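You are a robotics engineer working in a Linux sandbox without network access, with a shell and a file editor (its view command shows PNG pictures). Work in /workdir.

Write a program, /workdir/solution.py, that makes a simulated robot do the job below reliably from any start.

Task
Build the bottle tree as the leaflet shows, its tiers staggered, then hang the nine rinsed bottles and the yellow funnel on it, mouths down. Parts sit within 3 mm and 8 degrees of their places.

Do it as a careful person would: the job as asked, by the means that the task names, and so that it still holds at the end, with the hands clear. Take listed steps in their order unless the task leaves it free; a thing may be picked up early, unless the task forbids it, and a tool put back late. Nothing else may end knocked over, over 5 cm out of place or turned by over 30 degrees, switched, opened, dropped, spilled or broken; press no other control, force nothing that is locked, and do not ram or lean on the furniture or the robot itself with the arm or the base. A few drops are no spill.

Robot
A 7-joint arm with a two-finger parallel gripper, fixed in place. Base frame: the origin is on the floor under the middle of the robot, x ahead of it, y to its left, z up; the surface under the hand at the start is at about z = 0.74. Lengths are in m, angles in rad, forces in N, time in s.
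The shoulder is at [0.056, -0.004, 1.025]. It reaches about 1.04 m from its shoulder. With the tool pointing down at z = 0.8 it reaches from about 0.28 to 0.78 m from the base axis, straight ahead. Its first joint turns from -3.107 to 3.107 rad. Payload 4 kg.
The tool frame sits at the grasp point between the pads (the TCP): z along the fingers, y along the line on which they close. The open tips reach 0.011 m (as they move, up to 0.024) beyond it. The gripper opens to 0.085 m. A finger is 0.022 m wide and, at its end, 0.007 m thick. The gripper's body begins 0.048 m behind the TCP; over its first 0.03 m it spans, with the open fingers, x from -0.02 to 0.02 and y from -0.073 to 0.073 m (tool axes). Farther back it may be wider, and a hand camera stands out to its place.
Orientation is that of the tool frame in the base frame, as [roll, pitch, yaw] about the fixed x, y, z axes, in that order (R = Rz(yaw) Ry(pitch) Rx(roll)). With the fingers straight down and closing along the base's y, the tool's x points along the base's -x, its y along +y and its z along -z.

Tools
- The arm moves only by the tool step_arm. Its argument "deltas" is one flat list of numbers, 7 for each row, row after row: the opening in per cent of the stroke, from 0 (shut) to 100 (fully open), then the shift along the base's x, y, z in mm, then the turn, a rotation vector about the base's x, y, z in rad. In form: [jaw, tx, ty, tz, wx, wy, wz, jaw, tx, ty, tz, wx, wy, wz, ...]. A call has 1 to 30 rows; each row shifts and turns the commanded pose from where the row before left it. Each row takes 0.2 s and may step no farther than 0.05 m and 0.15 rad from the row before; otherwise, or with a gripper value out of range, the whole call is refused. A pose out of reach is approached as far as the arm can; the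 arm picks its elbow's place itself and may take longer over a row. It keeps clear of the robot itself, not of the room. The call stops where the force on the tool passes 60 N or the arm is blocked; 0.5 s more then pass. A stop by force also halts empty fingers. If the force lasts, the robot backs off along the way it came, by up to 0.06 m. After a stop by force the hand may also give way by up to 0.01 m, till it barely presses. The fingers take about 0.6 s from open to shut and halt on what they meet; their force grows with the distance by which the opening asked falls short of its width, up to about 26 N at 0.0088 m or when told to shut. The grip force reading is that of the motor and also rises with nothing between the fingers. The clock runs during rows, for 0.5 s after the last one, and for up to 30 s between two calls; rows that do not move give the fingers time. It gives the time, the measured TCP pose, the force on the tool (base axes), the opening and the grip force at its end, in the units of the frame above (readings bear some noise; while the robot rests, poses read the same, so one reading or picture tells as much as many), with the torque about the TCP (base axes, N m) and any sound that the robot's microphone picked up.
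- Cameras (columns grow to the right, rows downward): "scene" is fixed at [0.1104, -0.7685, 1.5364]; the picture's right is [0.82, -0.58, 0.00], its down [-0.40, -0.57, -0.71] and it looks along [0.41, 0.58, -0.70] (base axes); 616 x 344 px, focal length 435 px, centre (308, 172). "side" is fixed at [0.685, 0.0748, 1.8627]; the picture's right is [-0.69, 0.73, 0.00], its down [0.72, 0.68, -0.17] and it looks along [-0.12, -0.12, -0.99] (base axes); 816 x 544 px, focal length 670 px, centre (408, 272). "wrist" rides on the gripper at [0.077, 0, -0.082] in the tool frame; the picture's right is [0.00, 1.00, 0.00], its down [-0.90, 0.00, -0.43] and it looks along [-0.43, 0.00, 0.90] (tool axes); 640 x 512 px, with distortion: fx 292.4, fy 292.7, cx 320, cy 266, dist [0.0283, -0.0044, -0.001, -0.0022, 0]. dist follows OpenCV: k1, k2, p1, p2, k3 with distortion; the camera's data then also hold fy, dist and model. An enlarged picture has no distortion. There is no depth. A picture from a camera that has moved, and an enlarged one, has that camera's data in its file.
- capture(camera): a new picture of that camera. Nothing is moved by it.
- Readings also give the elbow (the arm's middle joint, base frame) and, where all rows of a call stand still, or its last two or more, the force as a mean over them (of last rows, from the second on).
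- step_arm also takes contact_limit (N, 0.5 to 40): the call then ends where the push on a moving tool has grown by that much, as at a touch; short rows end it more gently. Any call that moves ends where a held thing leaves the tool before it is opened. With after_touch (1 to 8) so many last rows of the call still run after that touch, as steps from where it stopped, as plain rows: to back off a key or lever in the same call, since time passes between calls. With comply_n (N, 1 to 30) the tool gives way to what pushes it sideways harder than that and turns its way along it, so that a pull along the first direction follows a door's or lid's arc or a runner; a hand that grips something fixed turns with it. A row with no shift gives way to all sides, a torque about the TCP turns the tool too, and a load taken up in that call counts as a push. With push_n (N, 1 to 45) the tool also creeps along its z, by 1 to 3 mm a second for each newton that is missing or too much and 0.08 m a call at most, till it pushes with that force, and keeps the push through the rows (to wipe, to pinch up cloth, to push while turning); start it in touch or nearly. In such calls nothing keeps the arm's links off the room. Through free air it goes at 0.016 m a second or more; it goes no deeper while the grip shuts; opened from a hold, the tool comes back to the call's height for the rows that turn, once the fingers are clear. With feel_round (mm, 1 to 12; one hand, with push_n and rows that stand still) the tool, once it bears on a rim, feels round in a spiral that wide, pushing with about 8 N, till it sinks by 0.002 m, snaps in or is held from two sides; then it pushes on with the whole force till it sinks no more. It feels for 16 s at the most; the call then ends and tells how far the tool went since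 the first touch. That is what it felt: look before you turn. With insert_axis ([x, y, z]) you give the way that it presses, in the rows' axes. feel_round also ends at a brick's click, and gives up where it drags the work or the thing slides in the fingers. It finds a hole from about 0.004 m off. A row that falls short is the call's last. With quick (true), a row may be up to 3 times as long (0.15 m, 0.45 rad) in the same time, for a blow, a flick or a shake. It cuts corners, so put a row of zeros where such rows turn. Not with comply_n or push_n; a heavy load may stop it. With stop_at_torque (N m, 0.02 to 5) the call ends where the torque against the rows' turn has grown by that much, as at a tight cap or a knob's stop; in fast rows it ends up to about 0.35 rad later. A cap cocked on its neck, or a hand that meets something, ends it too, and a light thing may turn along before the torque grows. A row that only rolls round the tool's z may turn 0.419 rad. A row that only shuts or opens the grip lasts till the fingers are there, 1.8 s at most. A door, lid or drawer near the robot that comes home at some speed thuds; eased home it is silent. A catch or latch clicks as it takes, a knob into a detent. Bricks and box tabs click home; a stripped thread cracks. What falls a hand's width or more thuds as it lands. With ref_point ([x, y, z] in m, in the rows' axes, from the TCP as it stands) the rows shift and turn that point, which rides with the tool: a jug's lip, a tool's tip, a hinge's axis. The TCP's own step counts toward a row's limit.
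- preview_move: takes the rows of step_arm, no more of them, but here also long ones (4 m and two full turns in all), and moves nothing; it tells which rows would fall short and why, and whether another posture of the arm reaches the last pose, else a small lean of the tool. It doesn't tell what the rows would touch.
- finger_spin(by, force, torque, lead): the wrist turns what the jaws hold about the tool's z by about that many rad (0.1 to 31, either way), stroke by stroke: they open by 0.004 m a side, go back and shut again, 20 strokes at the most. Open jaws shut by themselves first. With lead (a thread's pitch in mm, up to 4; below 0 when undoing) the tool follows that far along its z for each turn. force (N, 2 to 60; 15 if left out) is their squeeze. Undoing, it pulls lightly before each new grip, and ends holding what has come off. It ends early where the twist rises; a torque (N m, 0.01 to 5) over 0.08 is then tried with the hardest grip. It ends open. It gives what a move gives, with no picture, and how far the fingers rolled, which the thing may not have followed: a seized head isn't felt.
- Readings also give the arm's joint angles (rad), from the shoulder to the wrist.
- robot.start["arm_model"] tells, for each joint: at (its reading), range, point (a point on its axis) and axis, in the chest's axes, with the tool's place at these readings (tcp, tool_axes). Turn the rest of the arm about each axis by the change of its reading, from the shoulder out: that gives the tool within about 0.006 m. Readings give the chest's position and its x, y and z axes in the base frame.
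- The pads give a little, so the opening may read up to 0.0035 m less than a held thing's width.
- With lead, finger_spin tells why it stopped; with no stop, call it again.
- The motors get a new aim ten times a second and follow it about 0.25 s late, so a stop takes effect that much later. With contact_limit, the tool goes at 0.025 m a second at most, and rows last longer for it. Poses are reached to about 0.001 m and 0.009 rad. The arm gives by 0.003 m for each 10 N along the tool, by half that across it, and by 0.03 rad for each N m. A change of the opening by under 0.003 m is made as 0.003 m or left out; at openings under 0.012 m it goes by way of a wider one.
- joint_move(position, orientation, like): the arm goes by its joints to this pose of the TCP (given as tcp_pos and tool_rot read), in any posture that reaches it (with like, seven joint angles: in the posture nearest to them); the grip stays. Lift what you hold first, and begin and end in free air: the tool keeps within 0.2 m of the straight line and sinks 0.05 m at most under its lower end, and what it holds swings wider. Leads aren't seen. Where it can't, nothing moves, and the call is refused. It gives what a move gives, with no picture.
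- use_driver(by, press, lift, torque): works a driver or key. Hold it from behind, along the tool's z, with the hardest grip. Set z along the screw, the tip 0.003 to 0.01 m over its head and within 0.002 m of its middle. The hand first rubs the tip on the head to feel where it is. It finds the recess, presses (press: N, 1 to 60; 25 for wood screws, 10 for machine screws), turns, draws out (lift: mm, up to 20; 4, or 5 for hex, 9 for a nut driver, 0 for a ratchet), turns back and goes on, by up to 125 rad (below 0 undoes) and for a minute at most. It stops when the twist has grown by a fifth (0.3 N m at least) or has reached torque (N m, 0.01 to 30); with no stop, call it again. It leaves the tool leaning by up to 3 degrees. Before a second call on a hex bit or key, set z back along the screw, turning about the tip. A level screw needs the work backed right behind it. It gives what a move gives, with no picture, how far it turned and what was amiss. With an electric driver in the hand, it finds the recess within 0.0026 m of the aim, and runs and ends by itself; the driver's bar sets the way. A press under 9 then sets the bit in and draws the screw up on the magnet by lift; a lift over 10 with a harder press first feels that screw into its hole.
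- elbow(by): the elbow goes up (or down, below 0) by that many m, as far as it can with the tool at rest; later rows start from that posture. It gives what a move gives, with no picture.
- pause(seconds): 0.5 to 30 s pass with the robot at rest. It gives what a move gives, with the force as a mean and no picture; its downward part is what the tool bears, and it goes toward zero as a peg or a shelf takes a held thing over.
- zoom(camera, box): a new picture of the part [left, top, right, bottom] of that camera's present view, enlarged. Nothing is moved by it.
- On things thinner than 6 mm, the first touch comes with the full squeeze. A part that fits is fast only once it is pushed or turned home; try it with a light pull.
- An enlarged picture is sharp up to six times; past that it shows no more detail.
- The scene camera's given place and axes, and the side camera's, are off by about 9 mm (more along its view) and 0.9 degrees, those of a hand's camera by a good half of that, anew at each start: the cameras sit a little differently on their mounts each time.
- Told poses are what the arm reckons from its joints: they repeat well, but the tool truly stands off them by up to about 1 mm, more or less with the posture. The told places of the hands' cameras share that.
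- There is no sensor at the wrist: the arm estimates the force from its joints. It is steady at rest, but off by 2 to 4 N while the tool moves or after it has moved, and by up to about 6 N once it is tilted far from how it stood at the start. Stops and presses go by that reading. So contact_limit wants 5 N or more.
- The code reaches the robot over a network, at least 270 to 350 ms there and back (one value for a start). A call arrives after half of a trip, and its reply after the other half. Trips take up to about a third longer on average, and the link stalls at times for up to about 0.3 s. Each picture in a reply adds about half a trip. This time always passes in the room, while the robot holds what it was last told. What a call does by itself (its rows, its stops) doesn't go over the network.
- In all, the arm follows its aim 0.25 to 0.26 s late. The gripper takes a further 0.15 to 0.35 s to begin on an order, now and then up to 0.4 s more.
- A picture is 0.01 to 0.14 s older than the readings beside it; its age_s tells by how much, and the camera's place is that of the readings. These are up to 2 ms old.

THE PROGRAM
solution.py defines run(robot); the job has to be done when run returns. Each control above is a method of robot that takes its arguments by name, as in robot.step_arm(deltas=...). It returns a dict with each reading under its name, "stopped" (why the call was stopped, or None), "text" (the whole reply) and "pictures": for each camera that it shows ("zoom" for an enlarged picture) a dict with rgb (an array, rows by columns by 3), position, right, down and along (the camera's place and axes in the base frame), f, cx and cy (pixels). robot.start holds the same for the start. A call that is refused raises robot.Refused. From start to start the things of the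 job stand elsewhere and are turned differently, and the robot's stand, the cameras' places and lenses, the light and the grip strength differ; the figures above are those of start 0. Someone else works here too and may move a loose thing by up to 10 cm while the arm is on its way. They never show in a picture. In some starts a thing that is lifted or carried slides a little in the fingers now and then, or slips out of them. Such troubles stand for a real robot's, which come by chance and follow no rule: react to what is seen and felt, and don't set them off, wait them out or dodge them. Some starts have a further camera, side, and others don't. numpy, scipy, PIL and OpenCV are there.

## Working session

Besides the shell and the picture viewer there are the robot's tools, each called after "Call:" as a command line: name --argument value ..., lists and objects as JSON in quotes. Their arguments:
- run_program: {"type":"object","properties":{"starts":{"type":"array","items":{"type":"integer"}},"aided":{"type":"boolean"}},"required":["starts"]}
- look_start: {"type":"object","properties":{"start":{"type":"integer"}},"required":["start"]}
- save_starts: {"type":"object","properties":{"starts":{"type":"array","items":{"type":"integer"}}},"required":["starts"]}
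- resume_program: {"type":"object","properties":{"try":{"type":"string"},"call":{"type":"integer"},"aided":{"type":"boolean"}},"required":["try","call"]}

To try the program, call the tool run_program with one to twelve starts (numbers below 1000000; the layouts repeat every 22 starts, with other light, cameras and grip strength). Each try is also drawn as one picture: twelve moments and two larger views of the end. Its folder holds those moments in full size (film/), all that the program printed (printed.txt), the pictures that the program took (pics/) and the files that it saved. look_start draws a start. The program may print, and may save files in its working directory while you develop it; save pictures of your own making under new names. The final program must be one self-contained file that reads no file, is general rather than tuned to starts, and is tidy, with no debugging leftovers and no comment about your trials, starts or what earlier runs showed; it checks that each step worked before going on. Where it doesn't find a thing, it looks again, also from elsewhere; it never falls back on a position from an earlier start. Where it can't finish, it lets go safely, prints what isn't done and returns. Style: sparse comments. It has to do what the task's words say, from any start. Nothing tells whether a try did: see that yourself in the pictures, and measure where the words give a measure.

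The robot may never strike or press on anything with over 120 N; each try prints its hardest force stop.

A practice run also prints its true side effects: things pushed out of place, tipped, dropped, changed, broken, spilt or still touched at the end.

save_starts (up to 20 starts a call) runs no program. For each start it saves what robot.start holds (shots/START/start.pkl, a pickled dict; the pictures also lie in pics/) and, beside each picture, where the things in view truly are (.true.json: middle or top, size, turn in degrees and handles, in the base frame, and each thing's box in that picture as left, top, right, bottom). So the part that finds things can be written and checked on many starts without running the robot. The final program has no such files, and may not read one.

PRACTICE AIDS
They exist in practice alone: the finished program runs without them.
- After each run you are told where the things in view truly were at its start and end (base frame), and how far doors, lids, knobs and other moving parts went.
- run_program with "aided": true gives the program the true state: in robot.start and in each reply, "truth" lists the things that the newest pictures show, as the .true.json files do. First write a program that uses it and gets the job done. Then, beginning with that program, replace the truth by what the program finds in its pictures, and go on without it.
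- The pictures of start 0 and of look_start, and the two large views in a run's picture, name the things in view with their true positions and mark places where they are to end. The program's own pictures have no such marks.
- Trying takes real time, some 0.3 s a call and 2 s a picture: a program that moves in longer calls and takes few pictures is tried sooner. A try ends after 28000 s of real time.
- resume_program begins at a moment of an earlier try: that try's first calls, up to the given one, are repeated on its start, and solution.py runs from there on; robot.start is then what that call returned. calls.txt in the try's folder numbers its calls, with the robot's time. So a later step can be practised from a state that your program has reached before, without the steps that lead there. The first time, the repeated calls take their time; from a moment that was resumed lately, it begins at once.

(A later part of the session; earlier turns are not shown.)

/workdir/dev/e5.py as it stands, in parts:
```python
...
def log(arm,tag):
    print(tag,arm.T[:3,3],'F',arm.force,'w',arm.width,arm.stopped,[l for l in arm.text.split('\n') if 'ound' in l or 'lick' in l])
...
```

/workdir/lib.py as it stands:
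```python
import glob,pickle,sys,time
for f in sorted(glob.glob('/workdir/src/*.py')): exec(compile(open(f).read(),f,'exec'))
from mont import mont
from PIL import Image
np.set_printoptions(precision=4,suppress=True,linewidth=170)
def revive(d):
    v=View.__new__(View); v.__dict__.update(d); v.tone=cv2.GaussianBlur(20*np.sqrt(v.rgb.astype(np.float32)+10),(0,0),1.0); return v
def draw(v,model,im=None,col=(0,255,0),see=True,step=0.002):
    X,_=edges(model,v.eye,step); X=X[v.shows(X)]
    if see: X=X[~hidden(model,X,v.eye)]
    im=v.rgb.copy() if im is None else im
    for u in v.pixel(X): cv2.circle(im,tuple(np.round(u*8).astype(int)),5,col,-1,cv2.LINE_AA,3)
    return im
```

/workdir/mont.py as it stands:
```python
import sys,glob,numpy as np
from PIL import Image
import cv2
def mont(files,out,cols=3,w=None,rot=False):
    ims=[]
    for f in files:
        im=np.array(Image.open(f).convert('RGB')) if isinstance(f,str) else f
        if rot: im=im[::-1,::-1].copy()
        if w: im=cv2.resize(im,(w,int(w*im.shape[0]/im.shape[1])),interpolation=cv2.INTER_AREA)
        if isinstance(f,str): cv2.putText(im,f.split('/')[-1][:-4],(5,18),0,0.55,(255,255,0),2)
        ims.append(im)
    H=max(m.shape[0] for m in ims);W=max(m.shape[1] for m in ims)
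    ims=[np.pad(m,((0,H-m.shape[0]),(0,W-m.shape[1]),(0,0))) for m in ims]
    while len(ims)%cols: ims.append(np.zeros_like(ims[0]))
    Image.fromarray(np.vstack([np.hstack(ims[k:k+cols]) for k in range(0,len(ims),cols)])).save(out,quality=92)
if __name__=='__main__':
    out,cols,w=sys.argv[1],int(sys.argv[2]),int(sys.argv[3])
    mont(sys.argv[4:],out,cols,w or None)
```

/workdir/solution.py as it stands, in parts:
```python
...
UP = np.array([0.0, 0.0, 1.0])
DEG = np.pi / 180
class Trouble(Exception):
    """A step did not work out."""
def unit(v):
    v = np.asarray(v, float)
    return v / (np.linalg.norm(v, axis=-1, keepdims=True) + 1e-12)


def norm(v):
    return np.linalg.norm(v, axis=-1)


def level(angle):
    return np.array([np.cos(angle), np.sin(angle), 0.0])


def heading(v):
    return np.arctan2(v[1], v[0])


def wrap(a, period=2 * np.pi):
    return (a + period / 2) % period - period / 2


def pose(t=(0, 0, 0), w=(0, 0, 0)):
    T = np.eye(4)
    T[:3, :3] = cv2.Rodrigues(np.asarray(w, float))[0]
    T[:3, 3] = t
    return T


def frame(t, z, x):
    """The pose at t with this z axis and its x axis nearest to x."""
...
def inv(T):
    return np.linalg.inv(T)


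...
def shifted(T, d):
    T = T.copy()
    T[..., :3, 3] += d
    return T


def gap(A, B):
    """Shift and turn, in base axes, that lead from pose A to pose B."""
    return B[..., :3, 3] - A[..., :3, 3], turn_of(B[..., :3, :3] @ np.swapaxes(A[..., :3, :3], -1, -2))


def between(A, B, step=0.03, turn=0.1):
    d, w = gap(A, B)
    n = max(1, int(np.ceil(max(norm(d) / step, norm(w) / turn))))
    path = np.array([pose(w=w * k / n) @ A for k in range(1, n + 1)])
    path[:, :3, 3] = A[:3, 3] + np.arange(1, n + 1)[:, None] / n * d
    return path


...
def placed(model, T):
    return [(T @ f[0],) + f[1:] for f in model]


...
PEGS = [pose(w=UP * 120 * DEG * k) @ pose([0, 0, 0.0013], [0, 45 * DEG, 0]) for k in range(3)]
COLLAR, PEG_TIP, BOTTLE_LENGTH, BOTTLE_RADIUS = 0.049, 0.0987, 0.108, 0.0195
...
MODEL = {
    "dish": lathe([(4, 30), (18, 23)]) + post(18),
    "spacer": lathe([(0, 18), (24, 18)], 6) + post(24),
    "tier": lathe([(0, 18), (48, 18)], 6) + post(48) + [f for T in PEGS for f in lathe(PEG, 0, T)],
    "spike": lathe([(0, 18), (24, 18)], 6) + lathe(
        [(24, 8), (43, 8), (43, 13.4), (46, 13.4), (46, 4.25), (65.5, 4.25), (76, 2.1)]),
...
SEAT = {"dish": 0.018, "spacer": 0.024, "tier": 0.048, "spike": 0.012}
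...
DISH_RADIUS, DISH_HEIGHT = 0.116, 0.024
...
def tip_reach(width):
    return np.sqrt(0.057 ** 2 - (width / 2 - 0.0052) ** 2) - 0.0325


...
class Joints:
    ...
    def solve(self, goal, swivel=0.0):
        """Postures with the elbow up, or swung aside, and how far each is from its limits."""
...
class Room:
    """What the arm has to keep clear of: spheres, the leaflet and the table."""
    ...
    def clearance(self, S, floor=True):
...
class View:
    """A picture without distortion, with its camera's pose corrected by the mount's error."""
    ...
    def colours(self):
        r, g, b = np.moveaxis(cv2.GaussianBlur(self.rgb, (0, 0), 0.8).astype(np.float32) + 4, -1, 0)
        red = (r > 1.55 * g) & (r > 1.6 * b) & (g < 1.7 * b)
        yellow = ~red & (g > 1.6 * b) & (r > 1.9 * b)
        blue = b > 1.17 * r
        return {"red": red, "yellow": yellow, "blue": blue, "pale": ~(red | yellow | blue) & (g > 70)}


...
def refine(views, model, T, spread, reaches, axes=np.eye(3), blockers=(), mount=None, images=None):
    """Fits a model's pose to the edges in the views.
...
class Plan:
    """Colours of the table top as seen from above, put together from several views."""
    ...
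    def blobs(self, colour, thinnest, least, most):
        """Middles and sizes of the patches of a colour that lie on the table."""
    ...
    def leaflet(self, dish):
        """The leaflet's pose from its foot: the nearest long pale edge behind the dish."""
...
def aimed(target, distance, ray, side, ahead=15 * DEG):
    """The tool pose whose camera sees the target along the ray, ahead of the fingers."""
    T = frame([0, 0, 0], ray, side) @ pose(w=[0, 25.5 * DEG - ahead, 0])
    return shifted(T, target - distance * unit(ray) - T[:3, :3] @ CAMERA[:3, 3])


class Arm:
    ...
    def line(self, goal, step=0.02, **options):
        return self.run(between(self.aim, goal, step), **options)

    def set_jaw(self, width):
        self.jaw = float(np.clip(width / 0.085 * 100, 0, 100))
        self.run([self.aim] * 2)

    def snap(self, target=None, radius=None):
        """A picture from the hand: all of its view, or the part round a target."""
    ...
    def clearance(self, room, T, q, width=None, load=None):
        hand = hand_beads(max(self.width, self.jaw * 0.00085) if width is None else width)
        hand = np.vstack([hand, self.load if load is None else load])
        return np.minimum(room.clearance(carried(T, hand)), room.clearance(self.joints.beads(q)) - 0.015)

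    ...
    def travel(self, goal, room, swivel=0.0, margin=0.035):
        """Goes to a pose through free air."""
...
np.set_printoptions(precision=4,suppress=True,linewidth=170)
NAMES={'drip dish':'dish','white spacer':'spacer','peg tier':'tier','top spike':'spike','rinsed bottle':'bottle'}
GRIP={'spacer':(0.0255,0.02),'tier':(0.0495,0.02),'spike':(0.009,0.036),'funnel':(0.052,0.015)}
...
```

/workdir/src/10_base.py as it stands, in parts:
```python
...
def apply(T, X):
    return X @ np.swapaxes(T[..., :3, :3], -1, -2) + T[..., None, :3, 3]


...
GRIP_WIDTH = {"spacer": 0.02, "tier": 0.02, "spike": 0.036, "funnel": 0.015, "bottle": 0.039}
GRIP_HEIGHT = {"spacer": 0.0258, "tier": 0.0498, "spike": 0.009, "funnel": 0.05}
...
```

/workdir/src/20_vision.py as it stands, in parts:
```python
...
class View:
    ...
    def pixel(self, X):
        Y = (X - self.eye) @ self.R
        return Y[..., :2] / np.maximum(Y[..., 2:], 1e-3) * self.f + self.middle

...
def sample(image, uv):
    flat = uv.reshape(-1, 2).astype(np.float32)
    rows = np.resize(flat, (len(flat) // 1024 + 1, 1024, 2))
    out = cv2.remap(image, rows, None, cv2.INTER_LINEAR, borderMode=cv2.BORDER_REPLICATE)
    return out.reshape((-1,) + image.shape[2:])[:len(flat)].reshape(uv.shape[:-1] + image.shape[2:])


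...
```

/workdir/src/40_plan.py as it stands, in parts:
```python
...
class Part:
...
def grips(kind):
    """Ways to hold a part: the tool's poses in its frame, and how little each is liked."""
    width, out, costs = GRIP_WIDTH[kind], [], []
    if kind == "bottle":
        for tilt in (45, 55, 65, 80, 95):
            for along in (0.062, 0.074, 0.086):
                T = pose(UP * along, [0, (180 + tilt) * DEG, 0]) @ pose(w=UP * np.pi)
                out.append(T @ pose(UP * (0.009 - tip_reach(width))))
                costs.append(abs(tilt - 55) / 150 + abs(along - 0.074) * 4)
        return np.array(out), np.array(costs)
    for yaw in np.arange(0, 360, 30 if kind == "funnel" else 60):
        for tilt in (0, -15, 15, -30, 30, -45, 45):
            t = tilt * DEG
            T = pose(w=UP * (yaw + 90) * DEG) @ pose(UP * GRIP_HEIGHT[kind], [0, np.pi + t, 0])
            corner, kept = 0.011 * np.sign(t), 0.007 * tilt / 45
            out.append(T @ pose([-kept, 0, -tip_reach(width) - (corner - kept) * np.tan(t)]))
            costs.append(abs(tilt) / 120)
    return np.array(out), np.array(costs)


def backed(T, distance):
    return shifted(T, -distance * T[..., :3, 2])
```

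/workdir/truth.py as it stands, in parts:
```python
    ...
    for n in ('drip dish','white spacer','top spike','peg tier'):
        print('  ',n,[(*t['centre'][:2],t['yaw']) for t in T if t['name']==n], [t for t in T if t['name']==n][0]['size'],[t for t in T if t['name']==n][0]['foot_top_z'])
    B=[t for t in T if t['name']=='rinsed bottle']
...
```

```bash
cd /workdir && python3 - <<'E'
s=open('src/40_plan.py').read()
a=s.index("            t = tilt * DEG\n"); b=s.index("            costs.append(abs(tilt) / 120)")
s=s[:a]+'''            side = 0.011 if tilt >= 0 else -0.011
            corner = pose([side * (1 - abs(tilt) / 45), 0, GRIP_HEIGHT[kind]], [0, (180 + tilt) * DEG, 0])
            out.append(pose(w=UP * (yaw + 90) * DEG) @ corner @ pose([side, 0, -tip_reach(width)]))
'''+s[b:]
open('src/40_plan.py','w').write(s)
E
cat > src/50_job.py <<'E'


# ---------------------------------------------------------------- the job

ORDER = ("spacer", "tier", "tier", "tier", "spacer", "spike")
NO_LOAD = np.zeros((0, 4))
STAND_OFF = 0.066


class Job:
    def __init__(self, robot):
        self.robot, self.arm = robot, Arm(robot)
        self.table, self.leaflet = 0.74, None
        self.loose, self.tree, self.hung = [], [], {}
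        self.held = None

    def room(self, *without):
        parts = [*self.loose, *self.tree, *self.hung.values()]
        return Room(self.table, [p.beads for p in parts if p not in without], self.leaflet)

    def strain(self, room, poses, width, load=NO_LOAD):
        """How awkward each pose is (10 or more if it will not do), and its posture."""
        flat = poses.reshape(-1, 4, 4)
        q, slack = self.arm.joints.solve(flat)
        clear = self.arm.clearance(room, flat, q, width, load)
        cost = sum(np.maximum(1 - x, 0) ** 2 + 10 * (x < 0) for x in (clear / 0.02, slack / 0.3))
        return cost.reshape(poses.shape[:-2]), q.reshape(poses.shape[:-2] + (7,))

    def look(self, target, distance, radius=None, lean=0.2, sides=None, ahead=15 * DEG):
        """A picture of the target from above, from the handiest of several poses."""
        room, out = self.room(), level(heading(target - self.arm.joints.shoulder))
        sides = np.arange(-150, 151, 30) * DEG if sides is None else np.array(sides)
        leans = lean + np.array([0, 0.2, 0.45, 0.8])
        poses = np.array([[aimed(target, distance, l * out - UP, level(heading(out) + s), ahead) for s in sides] for l in leans])
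        cost, q = self.strain(room, poses, self.arm.width, self.arm.load)
        cost += (leans - lean)[:, None] + 0.1 * np.abs(q - self.arm.q).max(-1)
        self.arm.travel(poses.reshape(-1, 4, 4)[cost.argmin()], room)
        return self.arm.snap(target if radius else None, radius)

    # ---- the first look round

    def survey(self):
        scene = View(self.robot.start["pictures"]["scene"])
        reds = Plan([scene], self.table + 0.02).blobs("red", 0.05, 0.08, 0.3)
        middle = heading(max(reds, key=lambda b: b[1])[0] if reds else self.arm.T[:3, 3])
        offsets = np.array([0.55, 0, -0.6]) * (1 if wrap(heading(self.arm.T[:3, 3]) - middle) > 0 else -1)
        views = []
        for a in middle + offsets:
            T = aimed(0.66 * level(a) + self.table * UP, 0.62, 0.3 * level(a) - UP, level(a), 20 * DEG)
            self.arm.travel(T, Room(self.table + 0.2))
            views.append(self.arm.snap())
        reds = Plan(views, self.table + 0.02).blobs("red", 0.05, 0.12, 0.3)
        if not reds:
            raise Trouble("the dish is not to be seen")
        dish = max(reds, key=lambda b: b[1])[0]
        self.leaflet = Plan(views + [scene], self.table + 0.003).leaflet(dish)
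        self.calibrate(dish, views)
        return views

    def calibrate(self, near, wide):
        """Finds the dish and the hand camera's error together, from all sides."""
        views, mount = [], self.arm.mount
        for side, distance, lean in ((0, 0.38, 0.3), (1.4, 0.27, 0.2), (-1.4, 0.3, 0.2)):
            views.append(self.look(near, distance, 0.135, lean, [side]))
        rim = [(np.eye(4), DISH_HEIGHT, DISH_HEIGHT, DISH_RADIUS, DISH_RADIUS, 0)]
        reds = [cv2.GaussianBlur(100 * v.colours()["red"].astype(np.float32), (0, 0), 1.5) for v in views]
        T, _ = refine(views, rim, pose([*near[:2], self.table]), [0.02, 0.02, 0.001, 0, 0, 0], [20, 15, 10, 5, 2],
                      mount=mount, images=reds)
        for side in (-1.7, 0, 1.7):
            views.append(self.look(T[:3, 3] + 0.02 * UP, 0.16, 0.045, 0.2, [side], 18 * DEG))
        fits = [refine(views[3:], MODEL["dish"], T @ pose(w=UP * yaw * DEG), [0.003, 0.003, 0.001, 0, 0, 0.15], [3, 2, 1, 1])
                for yaw in range(0, 60, 12)]
        T = max(fits, key=lambda f: f[1])[0]
        T, share = refine(views + wide, rim + MODEL["dish"], T, [0.005, 0.005, 0.001, 0, 0, 0.1], [3, 2, 1.5, 1, 1], mount=mount)
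        if share < 0.3:
            raise Trouble("the dish does not look as it should")
        self.table, self.tree = T[2, 3], [Part("dish", T)]

    # ---- taking a thing

    def fetch(self, kind, later):
        """Takes a part of this kind, by a grip that also suits its place; later rates the grips for that."""
        arm, (holds, costs) = self.arm, grips(kind)
        opening = GRIP_WIDTH[kind] + 0.02
        costs = costs + later(holds)
        for _ in range(8):
            plans = []
            for part in [p for p in self.loose if p.kind == kind]:
                room, poses = self.room(part), part.T @ holds
                cost, q = self.strain(room, np.array([poses, backed(poses, 0.07)]), opening)
                cost = costs + cost.sum(0) + 0.05 * np.abs(q[1] - arm.q).max(-1)
                plans.append((cost.min(), part, holds[cost.argmin()]))
            cost, part, hold = min(plans, key=lambda p: p[0])
            print(kind, "plan", round(cost, 2))
            arm.jaw = opening / 0.00085
            arm.travel(backed(part.T @ hold, 0.07), self.room())
            if not self.find_again(part):
                continue
            goal = part.T @ hold
            arm.line(backed(goal, 0.03))
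            if not arm.line(goal, 0.01, contact_limit=8):
                arm.line(backed(goal, 0.07))
                continue
            arm.set_jaw(0)
            self.held = Part(kind, inv(arm.T) @ part.T)
            self.loose.remove(part)
            arm.load = self.held.beads
            print("grip", arm.width)
            arm.line(shifted(arm.aim, 0.05 * UP))
            return
        raise Trouble(f"a {kind} could not be taken")

    def release(self):
        self.arm.set_jaw(GRIP_WIDTH[self.held.kind] + 0.018)
        self.held, self.arm.load = None, NO_LOAD

    # ---- building

    def seat_poses(self, kind, parity):
        below = self.tree[-1]
        yaws = {"tier": np.arange(60 * parity, 360, 120), "funnel": np.arange(0, 360, 30)}.get(kind, np.arange(0, 360, 60))
        return np.array([below.T @ pose(UP * SEAT[below.kind], UP * yaw * DEG) for yaw in yaws])

    def hover(self, kind, goal):
        return shifted(goal, UP * (0.085 if kind == "funnel" else 0.04) - 0.045 * unit(goal[..., :3, 0] * [1, 1, 0]))

    def seat_strain(self, kind, goals):
        poses = np.array([goals, self.hover(kind, goals), backed(goals, 0.07)])
        cost, q = self.strain(self.room(self.tree[-1]) if kind != "tier" else self.room(), poses, GRIP_WIDTH[kind] + 0.018)
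        return cost.sum(0), q[1]

    def stack(self, kind, parity=1):
        arm = self.arm
        self.fetch(kind, lambda holds: self.seat_strain(kind, self.seat_poses(kind, parity)[:, None] @ holds)[0].min(0))
        goals = self.seat_poses(kind, parity) @ inv(self.held.T)
        cost, q = self.seat_strain(kind, goals)
        k = (cost + 0.05 * np.abs(q - arm.q).max(-1)).argmin()
        arm.travel(self.hover(kind, goals[k]), self.room())
        self.sight_seat()
        place = self.seat_poses(kind, parity)[k]
        goal = place @ inv(self.held.T)
        arm.run([*between(arm.aim, shifted(goal, (arm.aim[2, 3] - goal[2, 3]) * UP), 0.02),
                 *[shifted(goal, (0.07 if kind == "funnel" else 0.022) * UP)] * 2])
        arm.line(shifted(goal, -0.002 * UP), 0.005, contact_limit=8)
        print("seat", np.round(gap(goal, arm.T)[0] * 1000, 1), arm.force, arm.stopped)
        self.release()
        self.tree.append(Part(kind, place))
        arm.line(backed(arm.aim, 0.07))
        self.check_top()

    # ---- hanging

    def peg_poses(self, tier, k):
        return np.array([tier.T @ PEGS[k] @ pose(UP * COLLAR, UP * roll * DEG) for roll in range(0, 360, 15)])

    def hang_strain(self, room, tier, k, goals):
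        axis = (tier.T @ PEGS[k])[:3, 2]
        poses = np.array([goals, shifted(goals, STAND_OFF * axis), backed(goals, 0.05)])
        cost, q = self.strain(room, poses, GRIP_WIDTH["bottle"] + 0.016)
        return cost.sum(0), q[1]

    def hang(self, n, k):
        arm, tier = self.arm, self.tree[n]
        self.fetch("bottle", lambda holds: self.hang_strain(self.room(), tier, k, self.peg_poses(tier, k)[:, None] @ holds)[0].min(0))
        goals = self.peg_poses(tier, k) @ inv(self.held.T)
        cost, q = self.hang_strain(self.room(), tier, k, goals)
        i = (cost + 0.1 * np.abs(q - arm.q).max(-1)).argmin()
        print("hang", n, k, "roll", i * 15, "cost", round(cost[i], 2), "tilt", round(np.arccos(-self.held.T[2, 2]) / DEG))
        axis = (tier.T @ PEGS[k])[:3, 2]
        arm.travel(shifted(goals[i], STAND_OFF * axis), self.room())
        self.sight_peg(tier, k)
        place = self.peg_poses(tier, k)[i]
        goal = place @ inv(self.held.T)
        arm.line(shifted(goal, (STAND_OFF - 0.008) * axis))
        arm.line(shifted(goal, 0.001 * axis), 0.005, contact_limit=8)
        print("on", np.round(gap(goal, arm.T)[0] * 1000, 1), arm.force, arm.stopped)
        self.release()
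        self.hung[n, k] = Part("bottle", place)
        arm.line(backed(arm.aim, 0.05))
        self.check_bottle(n, k)
E
cat > dev/e6.py <<'E'

import pickle
np.set_printoptions(precision=4,suppress=True,linewidth=170)
NAMES={'drip dish':'dish','white spacer':'spacer','peg tier':'tier','top spike':'spike','rinsed bottle':'bottle'}
def true_parts(truth):
    out=[]
    for t in truth:
        k=NAMES.get(t['name']); c=np.array(t['centre']); y=t['yaw']*DEG
        if k=='bottle':
            d=level(y+np.pi/2); out.append(Part(k,frame(c+d*0.054+[0,0,0.0005],-d,UP)))
        elif k:
            if k=='tier': c=c-0.0165*level(y)
            out.append(Part(k,pose([c[0],c[1],t['foot_top_z'][0]],UP*y)))
    return out
class Tap:
    def __init__(s,robot): s.r=robot; s.truth=None
    def __getattr__(s,n):
        a=getattr(s.r,n)
        if n in('start','Refused'): return a
        def f(**k):
            r=a(**k)
            if r.get('truth') is not None: s.truth=r['truth']
            if 'thud' in r['text'] or 'left the tool' in r['text'] or 'leaves' in r['text']: print('!!',r['text'].replace('\n',' | ')[:400])
            return r
        return f
LOG=[]
class Aided(Job):
    def __init__(s,robot):
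        Job.__init__(s,Tap(robot)); snap=s.arm.snap; s.tag='survey'
        def tapped(*a,**k):
            v=snap(*a,**k)
            LOG.append(dict(tag=s.tag,view={a:b for a,b in v.__dict__.items() if a!='tone'},truth=s.robot.truth,T=s.arm.T,width=s.arm.width,mount=s.arm.mount.copy(),
              held=s.held and (s.held.kind,s.held.T),tree=[(p.kind,p.T) for p in s.tree],loose=[(p.kind,p.T) for p in s.loose],hung={k:p.T for k,p in s.hung.items()}))
            return v
        s.arm.snap=tapped
    def find_again(s,part):
        s.tag='pick '+part.kind; v=s.arm.snap(part.middle,0.075 if part.kind in('tier','bottle') else 0.05)
        if part.kind=='funnel':
            part.T,sh=refine([v],MODEL['funnel'],part.T,[.01,.01,0,0,0,0],[10,6,3,2,1]); return True
        t=[p for p in true_parts(s.robot.truth) if p.kind==part.kind]
        t=min(t,key=lambda p:norm(p.middle-part.middle)) if t else None
        if t is None or norm(t.middle-part.middle)>0.01:
            print('MOVED',part.kind,part.middle); s.tag='moved'; s.look(part.middle,0.4)
            t=[p for p in true_parts(s.robot.truth) if p.kind==part.kind and p.T[2,3]<0.78 and norm(p.middle-part.middle)<0.13 and all(norm(p.middle-o.middle)>0.01 for o in s.loose if o is not part)]
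            print('to',t[0].middle); part.T=t[0].T; return False
        if part.kind!='bottle':
            part.T,sh=refine([v],MODEL[part.kind],part.T,[.005,.005,0,0,0,0.1],[3,2,1,1]); print('fit',np.round(gap(t.T,part.T)[0]*1000,1),round(sh,2))
        return True
    def sight_seat(s):
        s.tag='seat'; arm=s.arm; top=s.tree[-1]; P=arm.T@s.held.T
        v=arm.snap((P[:3,3]+top.middle)/2+0.01*UP,0.075)
        P2,sh=refine([v],MODEL[s.held.kind],P,[.003,.0007,.003,.01,.08,.01],[3,2,1,1],axes=arm.T[:3,:3])
        T2,sh2=refine([v],MODEL[top.kind],top.T,[.003,.003,.0003,0,0,.03],[3,2,1,1],blockers=placed(MODEL[s.held.kind],P2))
        print('held',np.round(np.array(gap(P,P2))@arm.T[:3,:3]*1000,1).ravel(),round(sh,2),'top',np.round(np.array(gap(top.T,T2))*1000,1).ravel(),round(sh2,2))
        s.held.T=inv(arm.T)@P2; top.T=T2
    def check_top(s):
        s.tag='top'; top=s.tree[-1]; v=s.arm.snap(top.middle,0.08)
        T2,sh=refine([v],MODEL[top.kind],top.T,[.003,.003,.003,0,0,.05],[3,2,1,1]); print('after',np.round(np.array(gap(top.T,T2))*1000,1).ravel(),round(sh,2))
        T2[2,3]=top.T[2,3]; top.T=T2
    def sight_peg(s,tier,k):
        s.tag='peg'; P=s.arm.T@s.held.T; s.arm.snap(); s.arm.snap(P[:3,3],0.05)
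    def check_bottle(s,n,k):
        s.tag='hung'; s.arm.snap()
        b=s.hung[n,k]; t=min([t for t in s.robot.truth if t['name']=='rinsed bottle'],key=lambda t:norm(t['centre']-b.middle))
        print('   true',np.round((t['centre']-b.middle)@(s.tree[n].T@PEGS[k])[:3,:3]*1000,1),t['tilt'])
def run(robot):
    j=Aided(robot)
    try:
        views=j.survey()
        tr=true_parts(robot.start['truth']); d=[p for p in tr if p.kind=='dish'][0]
        print('dish',np.round(gap(d.T,j.tree[0].T)[0]*1000,1),wrap(heading(j.tree[0].T[:3,0])-heading(d.T[:3,0]),np.pi/3)/DEG,'mount',j.arm.mount*1000,'leaflet',j.leaflet is not None and j.leaflet[:3,3])
        j.loose=[p for p in tr if p.kind!='dish']
        f=Plan(views,0.76).blobs('yellow',0.02,0.04,0.1)[0][0]; j.loose.append(Part('funnel',pose([*f[:2],j.table])))
        for kind in ORDER:
            if kind=='tier' and len(j.tree)==2:
                away=heading(j.tree[0].T[:3,3]-j.arm.joints.shoulder)
                j.stack(kind,int(abs(wrap(heading(j.tree[-1].T[:3,0])-away,120*DEG))<30*DEG))
            else: j.stack(kind)
        j.tag='mat'; B=[p.middle for p in j.loose if p.kind=='bottle']; j.look(np.mean(B,0),0.36,0.22,0.05)
        for n in (2,3,4):
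            for k in sorted(range(3),key=lambda k:-(j.tree[n].T@PEGS[k])[:3,2]@unit(j.tree[0].T[:3,3]*[1,1,0])): j.hang(n,k)
        j.stack('funnel')
        j.tag='end'; j.look(j.tree[3].middle,0.38,0.15)
        print(j.arm.text.split('\n')[0])
    finally: pickle.dump(LOG,open('log.pkl','wb'))
E
cat src/*.py dev/e6.py > solution.py
```

```text
(no output)
```

Call:
run_program --starts '[0]' --aided true

```text
start 0: the program ran to its end; ended at 526 s after 260 calls; force stops 0; side effects: none; picture: runs/009_start0/film.png
truly, at the start (base frame, m): drip dish middle [0.63, -0.112, 0.757], turned 18.0 degrees; white spacer middle [0.408, -0.217, 0.76], turned 111.0 degrees; peg tier middle [0.411, -0.343, 0.776], turned -89.0 degrees; rinsed bottle middle [0.452, 0.126, 0.763], turned -175.0 degrees; rinsed bottle middle [0.439, 0.265, 0.763], turned -175.0 degrees; rinsed bottle middle [0.521, 0.132, 0.763], turned -175.0 degrees; peg tier middle [0.522, -0.519, 0.776], turned -94.0 degrees; rinsed bottle middle [0.507, 0.272, 0.763], turned -175.0 degrees; rinsed bottle middle [0.589, 0.139, 0.763], turned -175.0 degrees; rinsed bottle middle [0.576, 0.278, 0.763], turned -175.0 degrees; peg tier middle [0.72, -0.378, 0.776], turned 119.0 degrees; rinsed bottle middle [0.658, 0.145, 0.763], turned -175.0 degrees; rinsed bottle middle [0.645, 0.285, 0.763], turned -175.0 degrees; rinsed bottle middle [0.727, 0.152, 0.763], turned -175.0 degrees; white spacer middle [0.41, -0.103, 0.76], turned 65.0 degrees; top spike middle [0.337, -0.22, 0.778], turned 126.0 degrees
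truly, at the end (base frame, m): drip dish middle [0.63, -0.112, 0.757], turned 18.0 degrees; white spacer middle [0.629, -0.111, 0.943], turned 134.0 degrees; peg tier middle [0.642, -0.123, 0.818], turned -42.0 degrees; rinsed bottle middle [0.646, -0.035, 0.852], turned -32.0 degrees; rinsed bottle middle [0.683, -0.168, 0.945], turned -3.0 degrees; rinsed bottle middle [0.612, -0.188, 0.898], turned 34.0 degrees; peg tier middle [0.626, -0.128, 0.865], turned -102.0 degrees; rinsed bottle middle [0.572, -0.059, 0.898], turned 94.0 degrees; rinsed bottle middle [0.704, -0.088, 0.898], turned -26.0 degrees; rinsed bottle middle [0.65, -0.036, 0.945], turned 75.0 degrees; peg tier middle [0.613, -0.116, 0.912], turned -166.0 degrees; rinsed bottle middle [0.554, -0.135, 0.852], turned 89.0 degrees; rinsed bottle middle [0.553, -0.131, 0.945], turned -123.0 degrees; rinsed bottle middle [0.687, -0.164, 0.851], turned 48.0 degrees; white spacer middle [0.63, -0.111, 0.778], turned 17.0 degrees; top spike middle [0.629, -0.111, 0.985], turned 134.0 degrees
8  0. ] 0.8
grip 0.02
held [ -0.4  -0.1  -1.    1.8 -11.2  -1. ] 0.75 top [-0.7 -0.4  0.2  0.  -0.  -3.6] 0.93
seat [-0.2  0.3  0.3] [-0.6 -0.2  2.5] None
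after [ 0.2  1.   0.4 -0.   0.  -1.1] 0.78
tier plan 0.04
fit [0.  0.1 0. ] 0.8
grip 0.02
held [ 0.5  0.5 -0.9  4.8 -3.8 -2.2] 0.71 top [-0.4 -0.6  0.1  0.   0.   1.1] 0.84
seat [-0.2 -0.5 -1.1] [ 1.3 -0.6 -2. ] None
after [-0.2 -0.3 -1.2  0.   0.  -4.4] 0.84
tier plan 0.15
fit [ 0.  -0.9  0. ] 0.82
grip 0.02
held [ 0.8 -0.3 -1.1 -0.3 -6.7 -3.2] 0.76 top [-0.6  0.2 -0.2  0.   0.  -0. ] 0.84
seat [ 0.1  0.1 -1.7] [0.6 0.3 0.2] None
after [-0.1  0.1 -1.8  0.   0.   0.5] 0.81
spacer plan 0.03
fit [-0.4  0.4  0. ] 0.77
grip 0.02
held [ 0.9 -1.1 -1.  -1.6  1.1 -0.8] 0.82 top [ 0.1  0.4 -0.6 -0.   0.  -0.8] 0.8
seat [-0.4  0.2 -0.8] [ 1.3 -0.3  0.3] None
after [ 0.4 -0.4 -0.6  0.  -0.  -1.9] 0.87
spike plan 0.29
fit [-0.5  0.1  0. ] 0.8
grip 0.0359
held [ 0.9 -0.9 -1.1 -0.7 -2.8  0.2] 0.95 top [-0.   0.  -0.2 -0.   0.  -5.9] 0.85
seat [-0.3  0.1 -1.5] [ 0.1  0.1 -0.2] None
after [-0.   0.7 -1.2 -0.   0.  -2.9] 0.79
bottle plan 0.77
grip 0.0373
hang 2 0 roll 270 cost 0.01 tilt 80
on [0.7 0.1 0.8] [ 0.6  0.5 -1.4] None
   true [ 5.6 -1.1 -0.4] 130
bottle plan 0.5
grip 0.0375
hang 2 1 roll 60 cost 0.0 tilt 55
on [ 0.3  1.3 -0. ] [-0.7  1.9 -1.8] None
   true [ 7.3  3.  -0.2] 128
bottle plan 0.56
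grip 0.0375
hang 2 2 roll 60 cost 0.0 tilt 55
on [-1.   1.  -0.2] [-0.6 -1.5 -1. ] None
   true [ 7.   2.  -0.4] 128
bottle plan 0.58
grip 0.0375
hang 3 1 roll 120 cost 0.0 tilt 55
on [0.2 0.3 0.2] [-0.3  2.  -1.4] None
   true [ 8.6 -0.8 -0. ] 129
bottle plan 0.34
grip 0.0375
hang 3 0 roll 315 cost 0.0 tilt 55
on [-0.7  0.3 -0.3] [ 0.7 -2.1 -0.6] None
   true [ 7.9 -3.7 -2.1] 128
bottle plan 0.55
grip 0.0375
hang 3 2 roll 150 cost 0.0 tilt 55
on [-0.5  0.6 -0.7] [ 0.1 -0.7 -2.3] None
   true [ 5.7 -0.5 -1.4] 130
bottle plan 0.2
grip 0.0375
hang 4 1 roll 225 cost 0.0 tilt 55
on [-0.5  0.2 -0.6] [-0.2 -0.2 -1.5] None
   true [ 7.7  0.9 -1.4] 129
bottle plan 0.53
grip 0.0375
hang 4 2 roll 165 cost 0.0 tilt 55
on [ 0.1  1.4 -2.6] [ 1.3 -1.3 -0.7] None
   true [ 9.3  2.8 -1.2] 127
bottle plan 0.31
grip 0.0375
hang 4 0 roll 240 cost 0.0 tilt 80
on [-0.3  0.7 -2.3] [-0.2  0.4  0.7] None
   true [ 7.5 -3.4 -1.6] 128
funnel plan 0.29
grip 0.0159
held [-0.3  0.8  0.7  2.  -4.4  1.2] 0.86 top [ -0.8  -0.5  -0.    0.    0.  -27.6] 0.83
seat [-0.7  0.6 -2.6] [0.5 1.4 3.3] None
after [ 0.4  0.6 -0.9 -0.  -0.  -0. ] 0.95
time_s: 525.1
```

View /workdir/runs/009_start0/film.png

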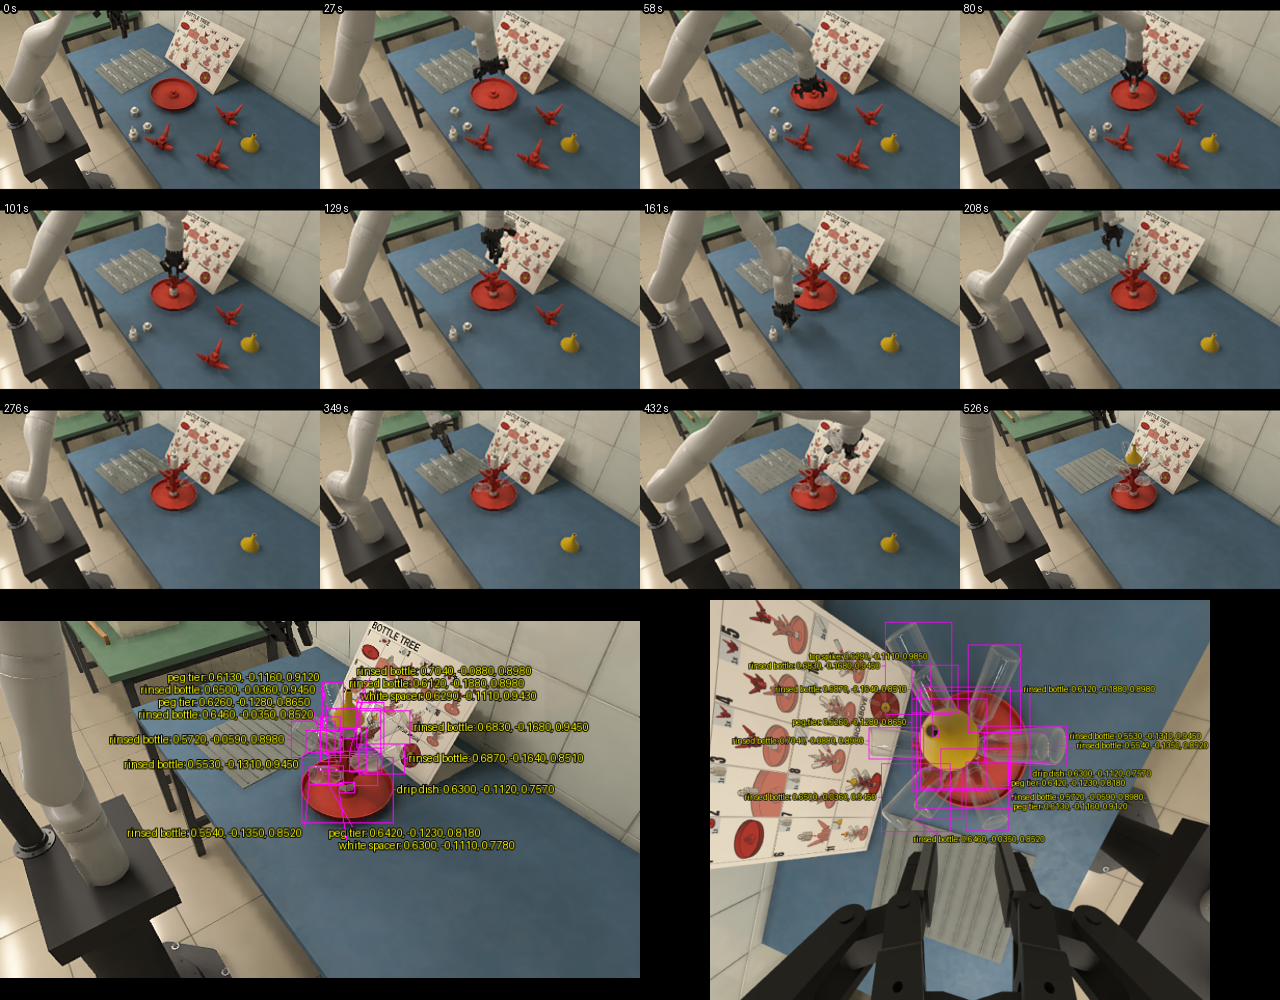

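```bash
cd /workdir; head -12 runs/009_start0/printed.txt; ls runs/009_start0/film
```

```text
dish [-0.7  0.2  0.8] -0.16971089618984203 mount [-3.0573 -3.3446 -3.6319 -6.1963 -3.3196 -5.7157] leaflet [ 0.8679 -0.0266  0.8729]
spacer plan 0.03
fit [-0.3 -0.5  0. ] 0.8
grip 0.02
held [ 0.4 -0.1 -2.  -0.8  3.3  2.4] 0.89 top [ 0.1  0.1  0.  -0.   0.   2.2] 0.88
seat [ 0.3 -0.1  0.9] [-0.6 -0.9  4. ] None
after [ 0.7  0.   1.3 -0.   0.  -2.2] 0.87
tier plan 0.03
fit [-0.6  0.8  0. ] 0.8
grip 0.02
held [ -0.4  -0.1  -1.    1.8 -11.2  -1. ] 0.75 top [-0.7 -0.4  0.2  0.  -0.  -3.6] 0.93
seat [-0.2  0.3  0.3] [-0.6 -0.2  2.5] None
00_0s.png
01_27s.png
02_58s.png
03_80s.png
04_101s.png
05_129s.png
06_161s.png
07_208s.png
08_276s.png
09_349s.png
10_432s.png
11_526s.png
```

```bash
cd /workdir && cat >> lib.py <<'E'
def load(run):
    L=pickle.load(open(glob.glob(f'/workdir/runs/{run}*/log.pkl')[0],'rb'))
    for e in L: e['v']=revive(e['view'])
    return L
E
cat > t1.py <<'E'
exec(open('lib.py').read())
L=load('009_start0')
print([e['tag'] for e in L])
P=[e for e in L if e['tag']=='peg']; K=[e for e in L if e['tag']=='pick bottle']; H=[e for e in L if e['tag']=='hung']
ims=[]
for i in (0,1,6): ims+=[K[i]['v'].rgb,P[2*i]['v'].rgb,P[2*i+1]['v'].rgb,H[i]['v'].rgb]
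mont(ims,'pics/a.jpg',4,500)
E
python3 t1.py
```

```text
['survey', 'survey', 'survey', 'survey', 'survey', 'survey', 'survey', 'survey', 'survey', 'pick spacer', 'seat', 'top', 'pick tier', 'seat', 'top', 'pick tier', 'seat', 'top', 'pick tier', 'seat', 'top', 'pick spacer', 'seat', 'top', 'pick spike', 'seat', 'top', 'mat', 'pick bottle', 'peg', 'peg', 'hung', 'pick bottle', 'peg', 'peg', 'hung', 'pick bottle', 'peg', 'peg', 'hung', 'pick bottle', 'peg', 'peg', 'hung', 'pick bottle', 'peg', 'peg', 'hung', 'pick bottle', 'peg', 'peg', 'hung', 'pick bottle', 'peg', 'peg', 'hung', 'pick bottle', 'peg', 'peg', 'hung', 'pick bottle', 'peg', 'peg', 'hung', 'pick funnel', 'seat', 'top', 'end']
```

View /workdir/pics/a.jpg

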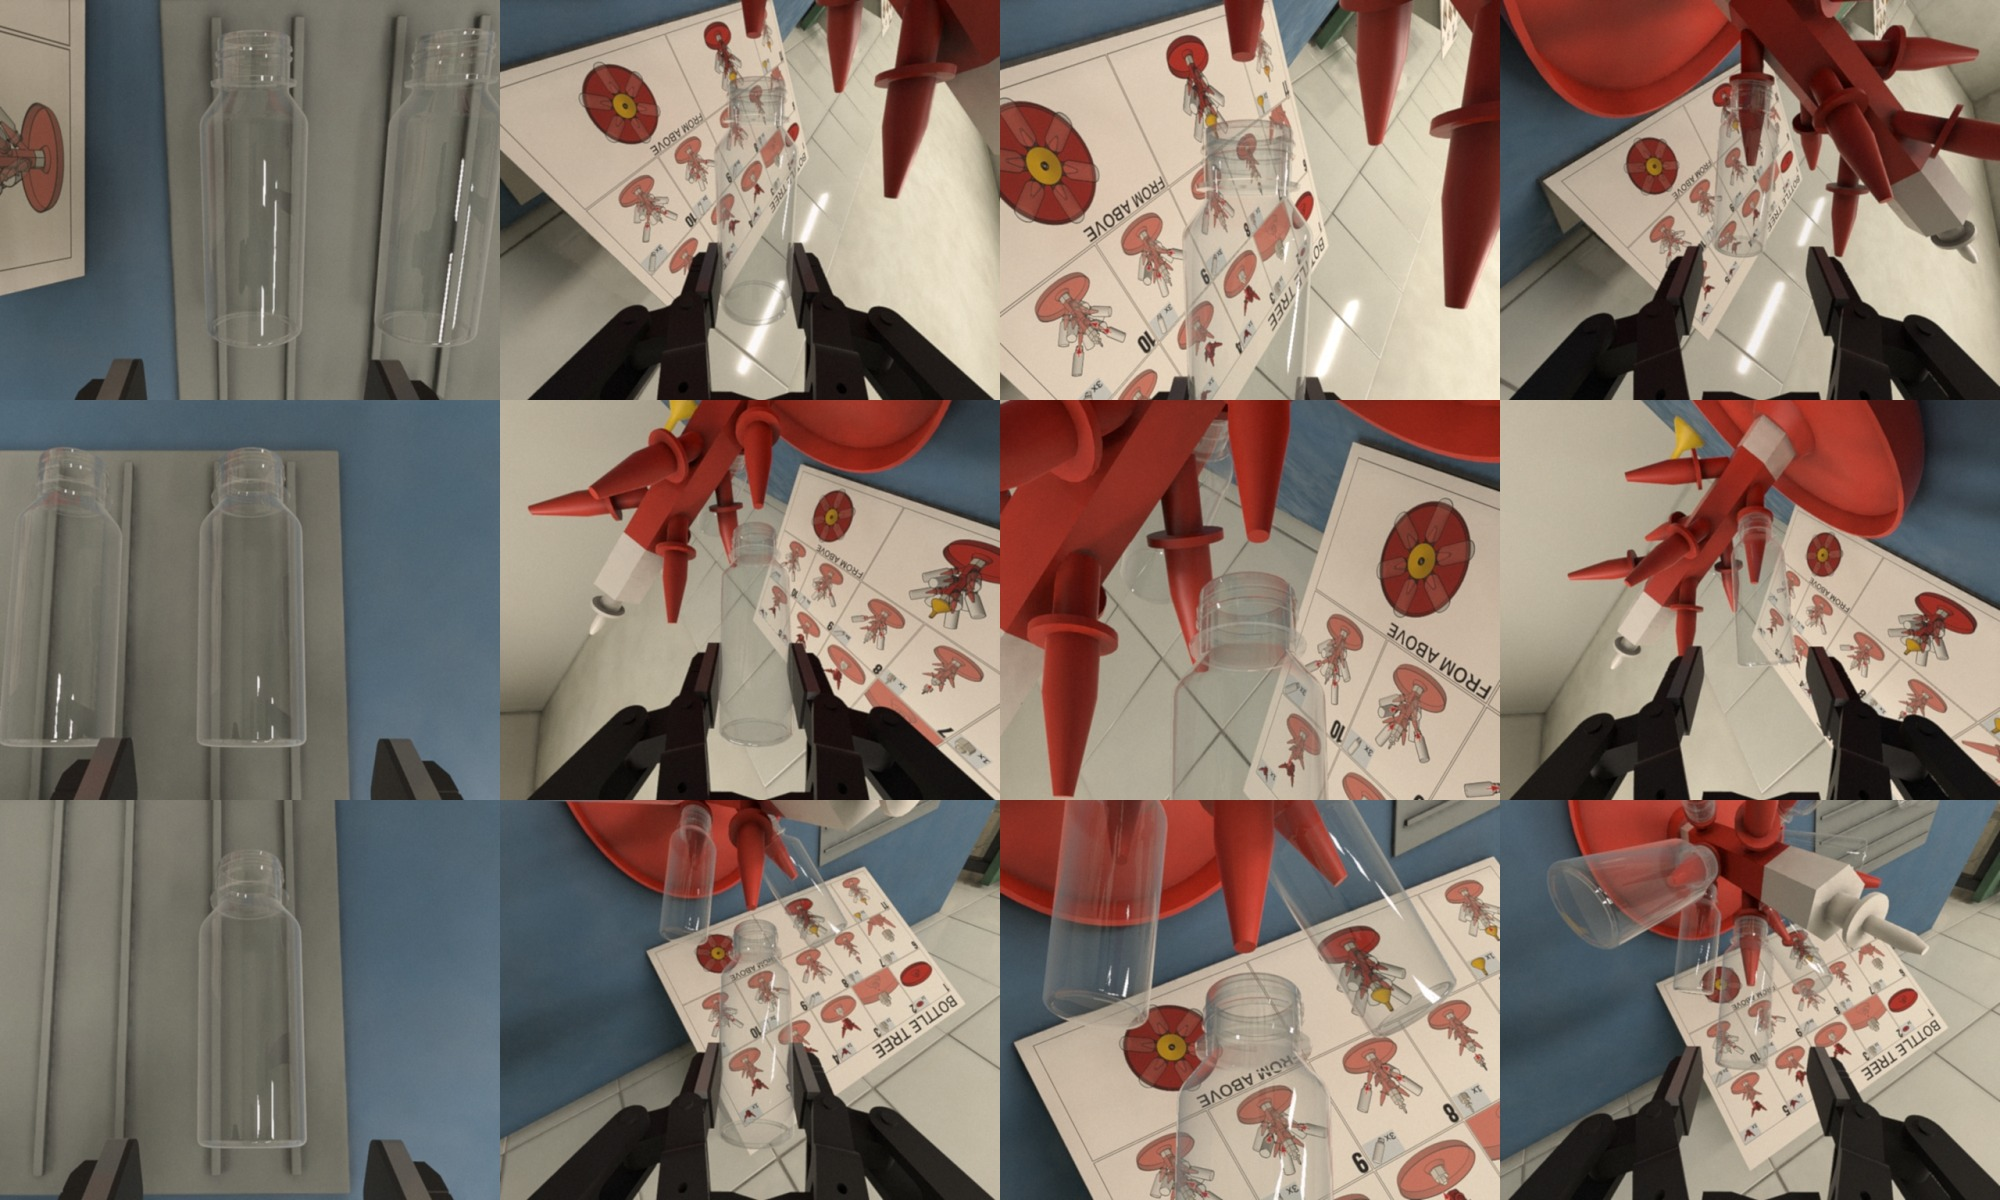

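```bash
cd /workdir && cat > t1.py <<'E'
exec(open('lib.py').read())
L=load('009_start0')
K=[e for e in L if e['tag']=='pick bottle']
ims=[]
for i in (0,8,3):
    e=K[i]; v=e['v']
    B=min([T for k,T in e['loose'] if k=='bottle'],key=lambda T:norm(v.pixel(T[:3,3]+.054*T[:3,2])-[320,256]))
    s,y=np.meshgrid(np.arange(-10,120,1/14),np.arange(-26,26,1/14))
    X=B[:3,3]+s[...,None]/1000*B[:3,2]+y[...,None]/1000*B[:3,1]
    im=sample(v.rgb,v.pixel(X)).astype(float); m=np.median(im); im=np.clip((im-m)*3.5+110,0,255).astype(np.uint8).copy()
    for t in range(-10,120,5):
        cv2.line(im,((t+10)*14,0),((t+10)*14,12+12*(t%10==0)),(255,255,0),1)
        if t%10==0: cv2.putText(im,str(t),((t+10)*14+2,36),0,.5,(255,255,0),1)
    for t in range(-25,26,5):
        cv2.line(im,(0,(t+26)*14),(20,(t+26)*14),(255,255,0),1); cv2.putText(im,str(t),(22,(t+26)*14+4),0,.5,(255,255,0),1)
    print(apply(inv(B),v.eye[None])*1000); ims.append(im)
mont(ims[:2],'pics/a.jpg',1)
E
python3 t1.py
```

```text
[[179.1003   2.6869  35.2773]]
[[176.0327   2.4548  36.1184]]
[[183.9477   2.3438 104.163 ]]
```

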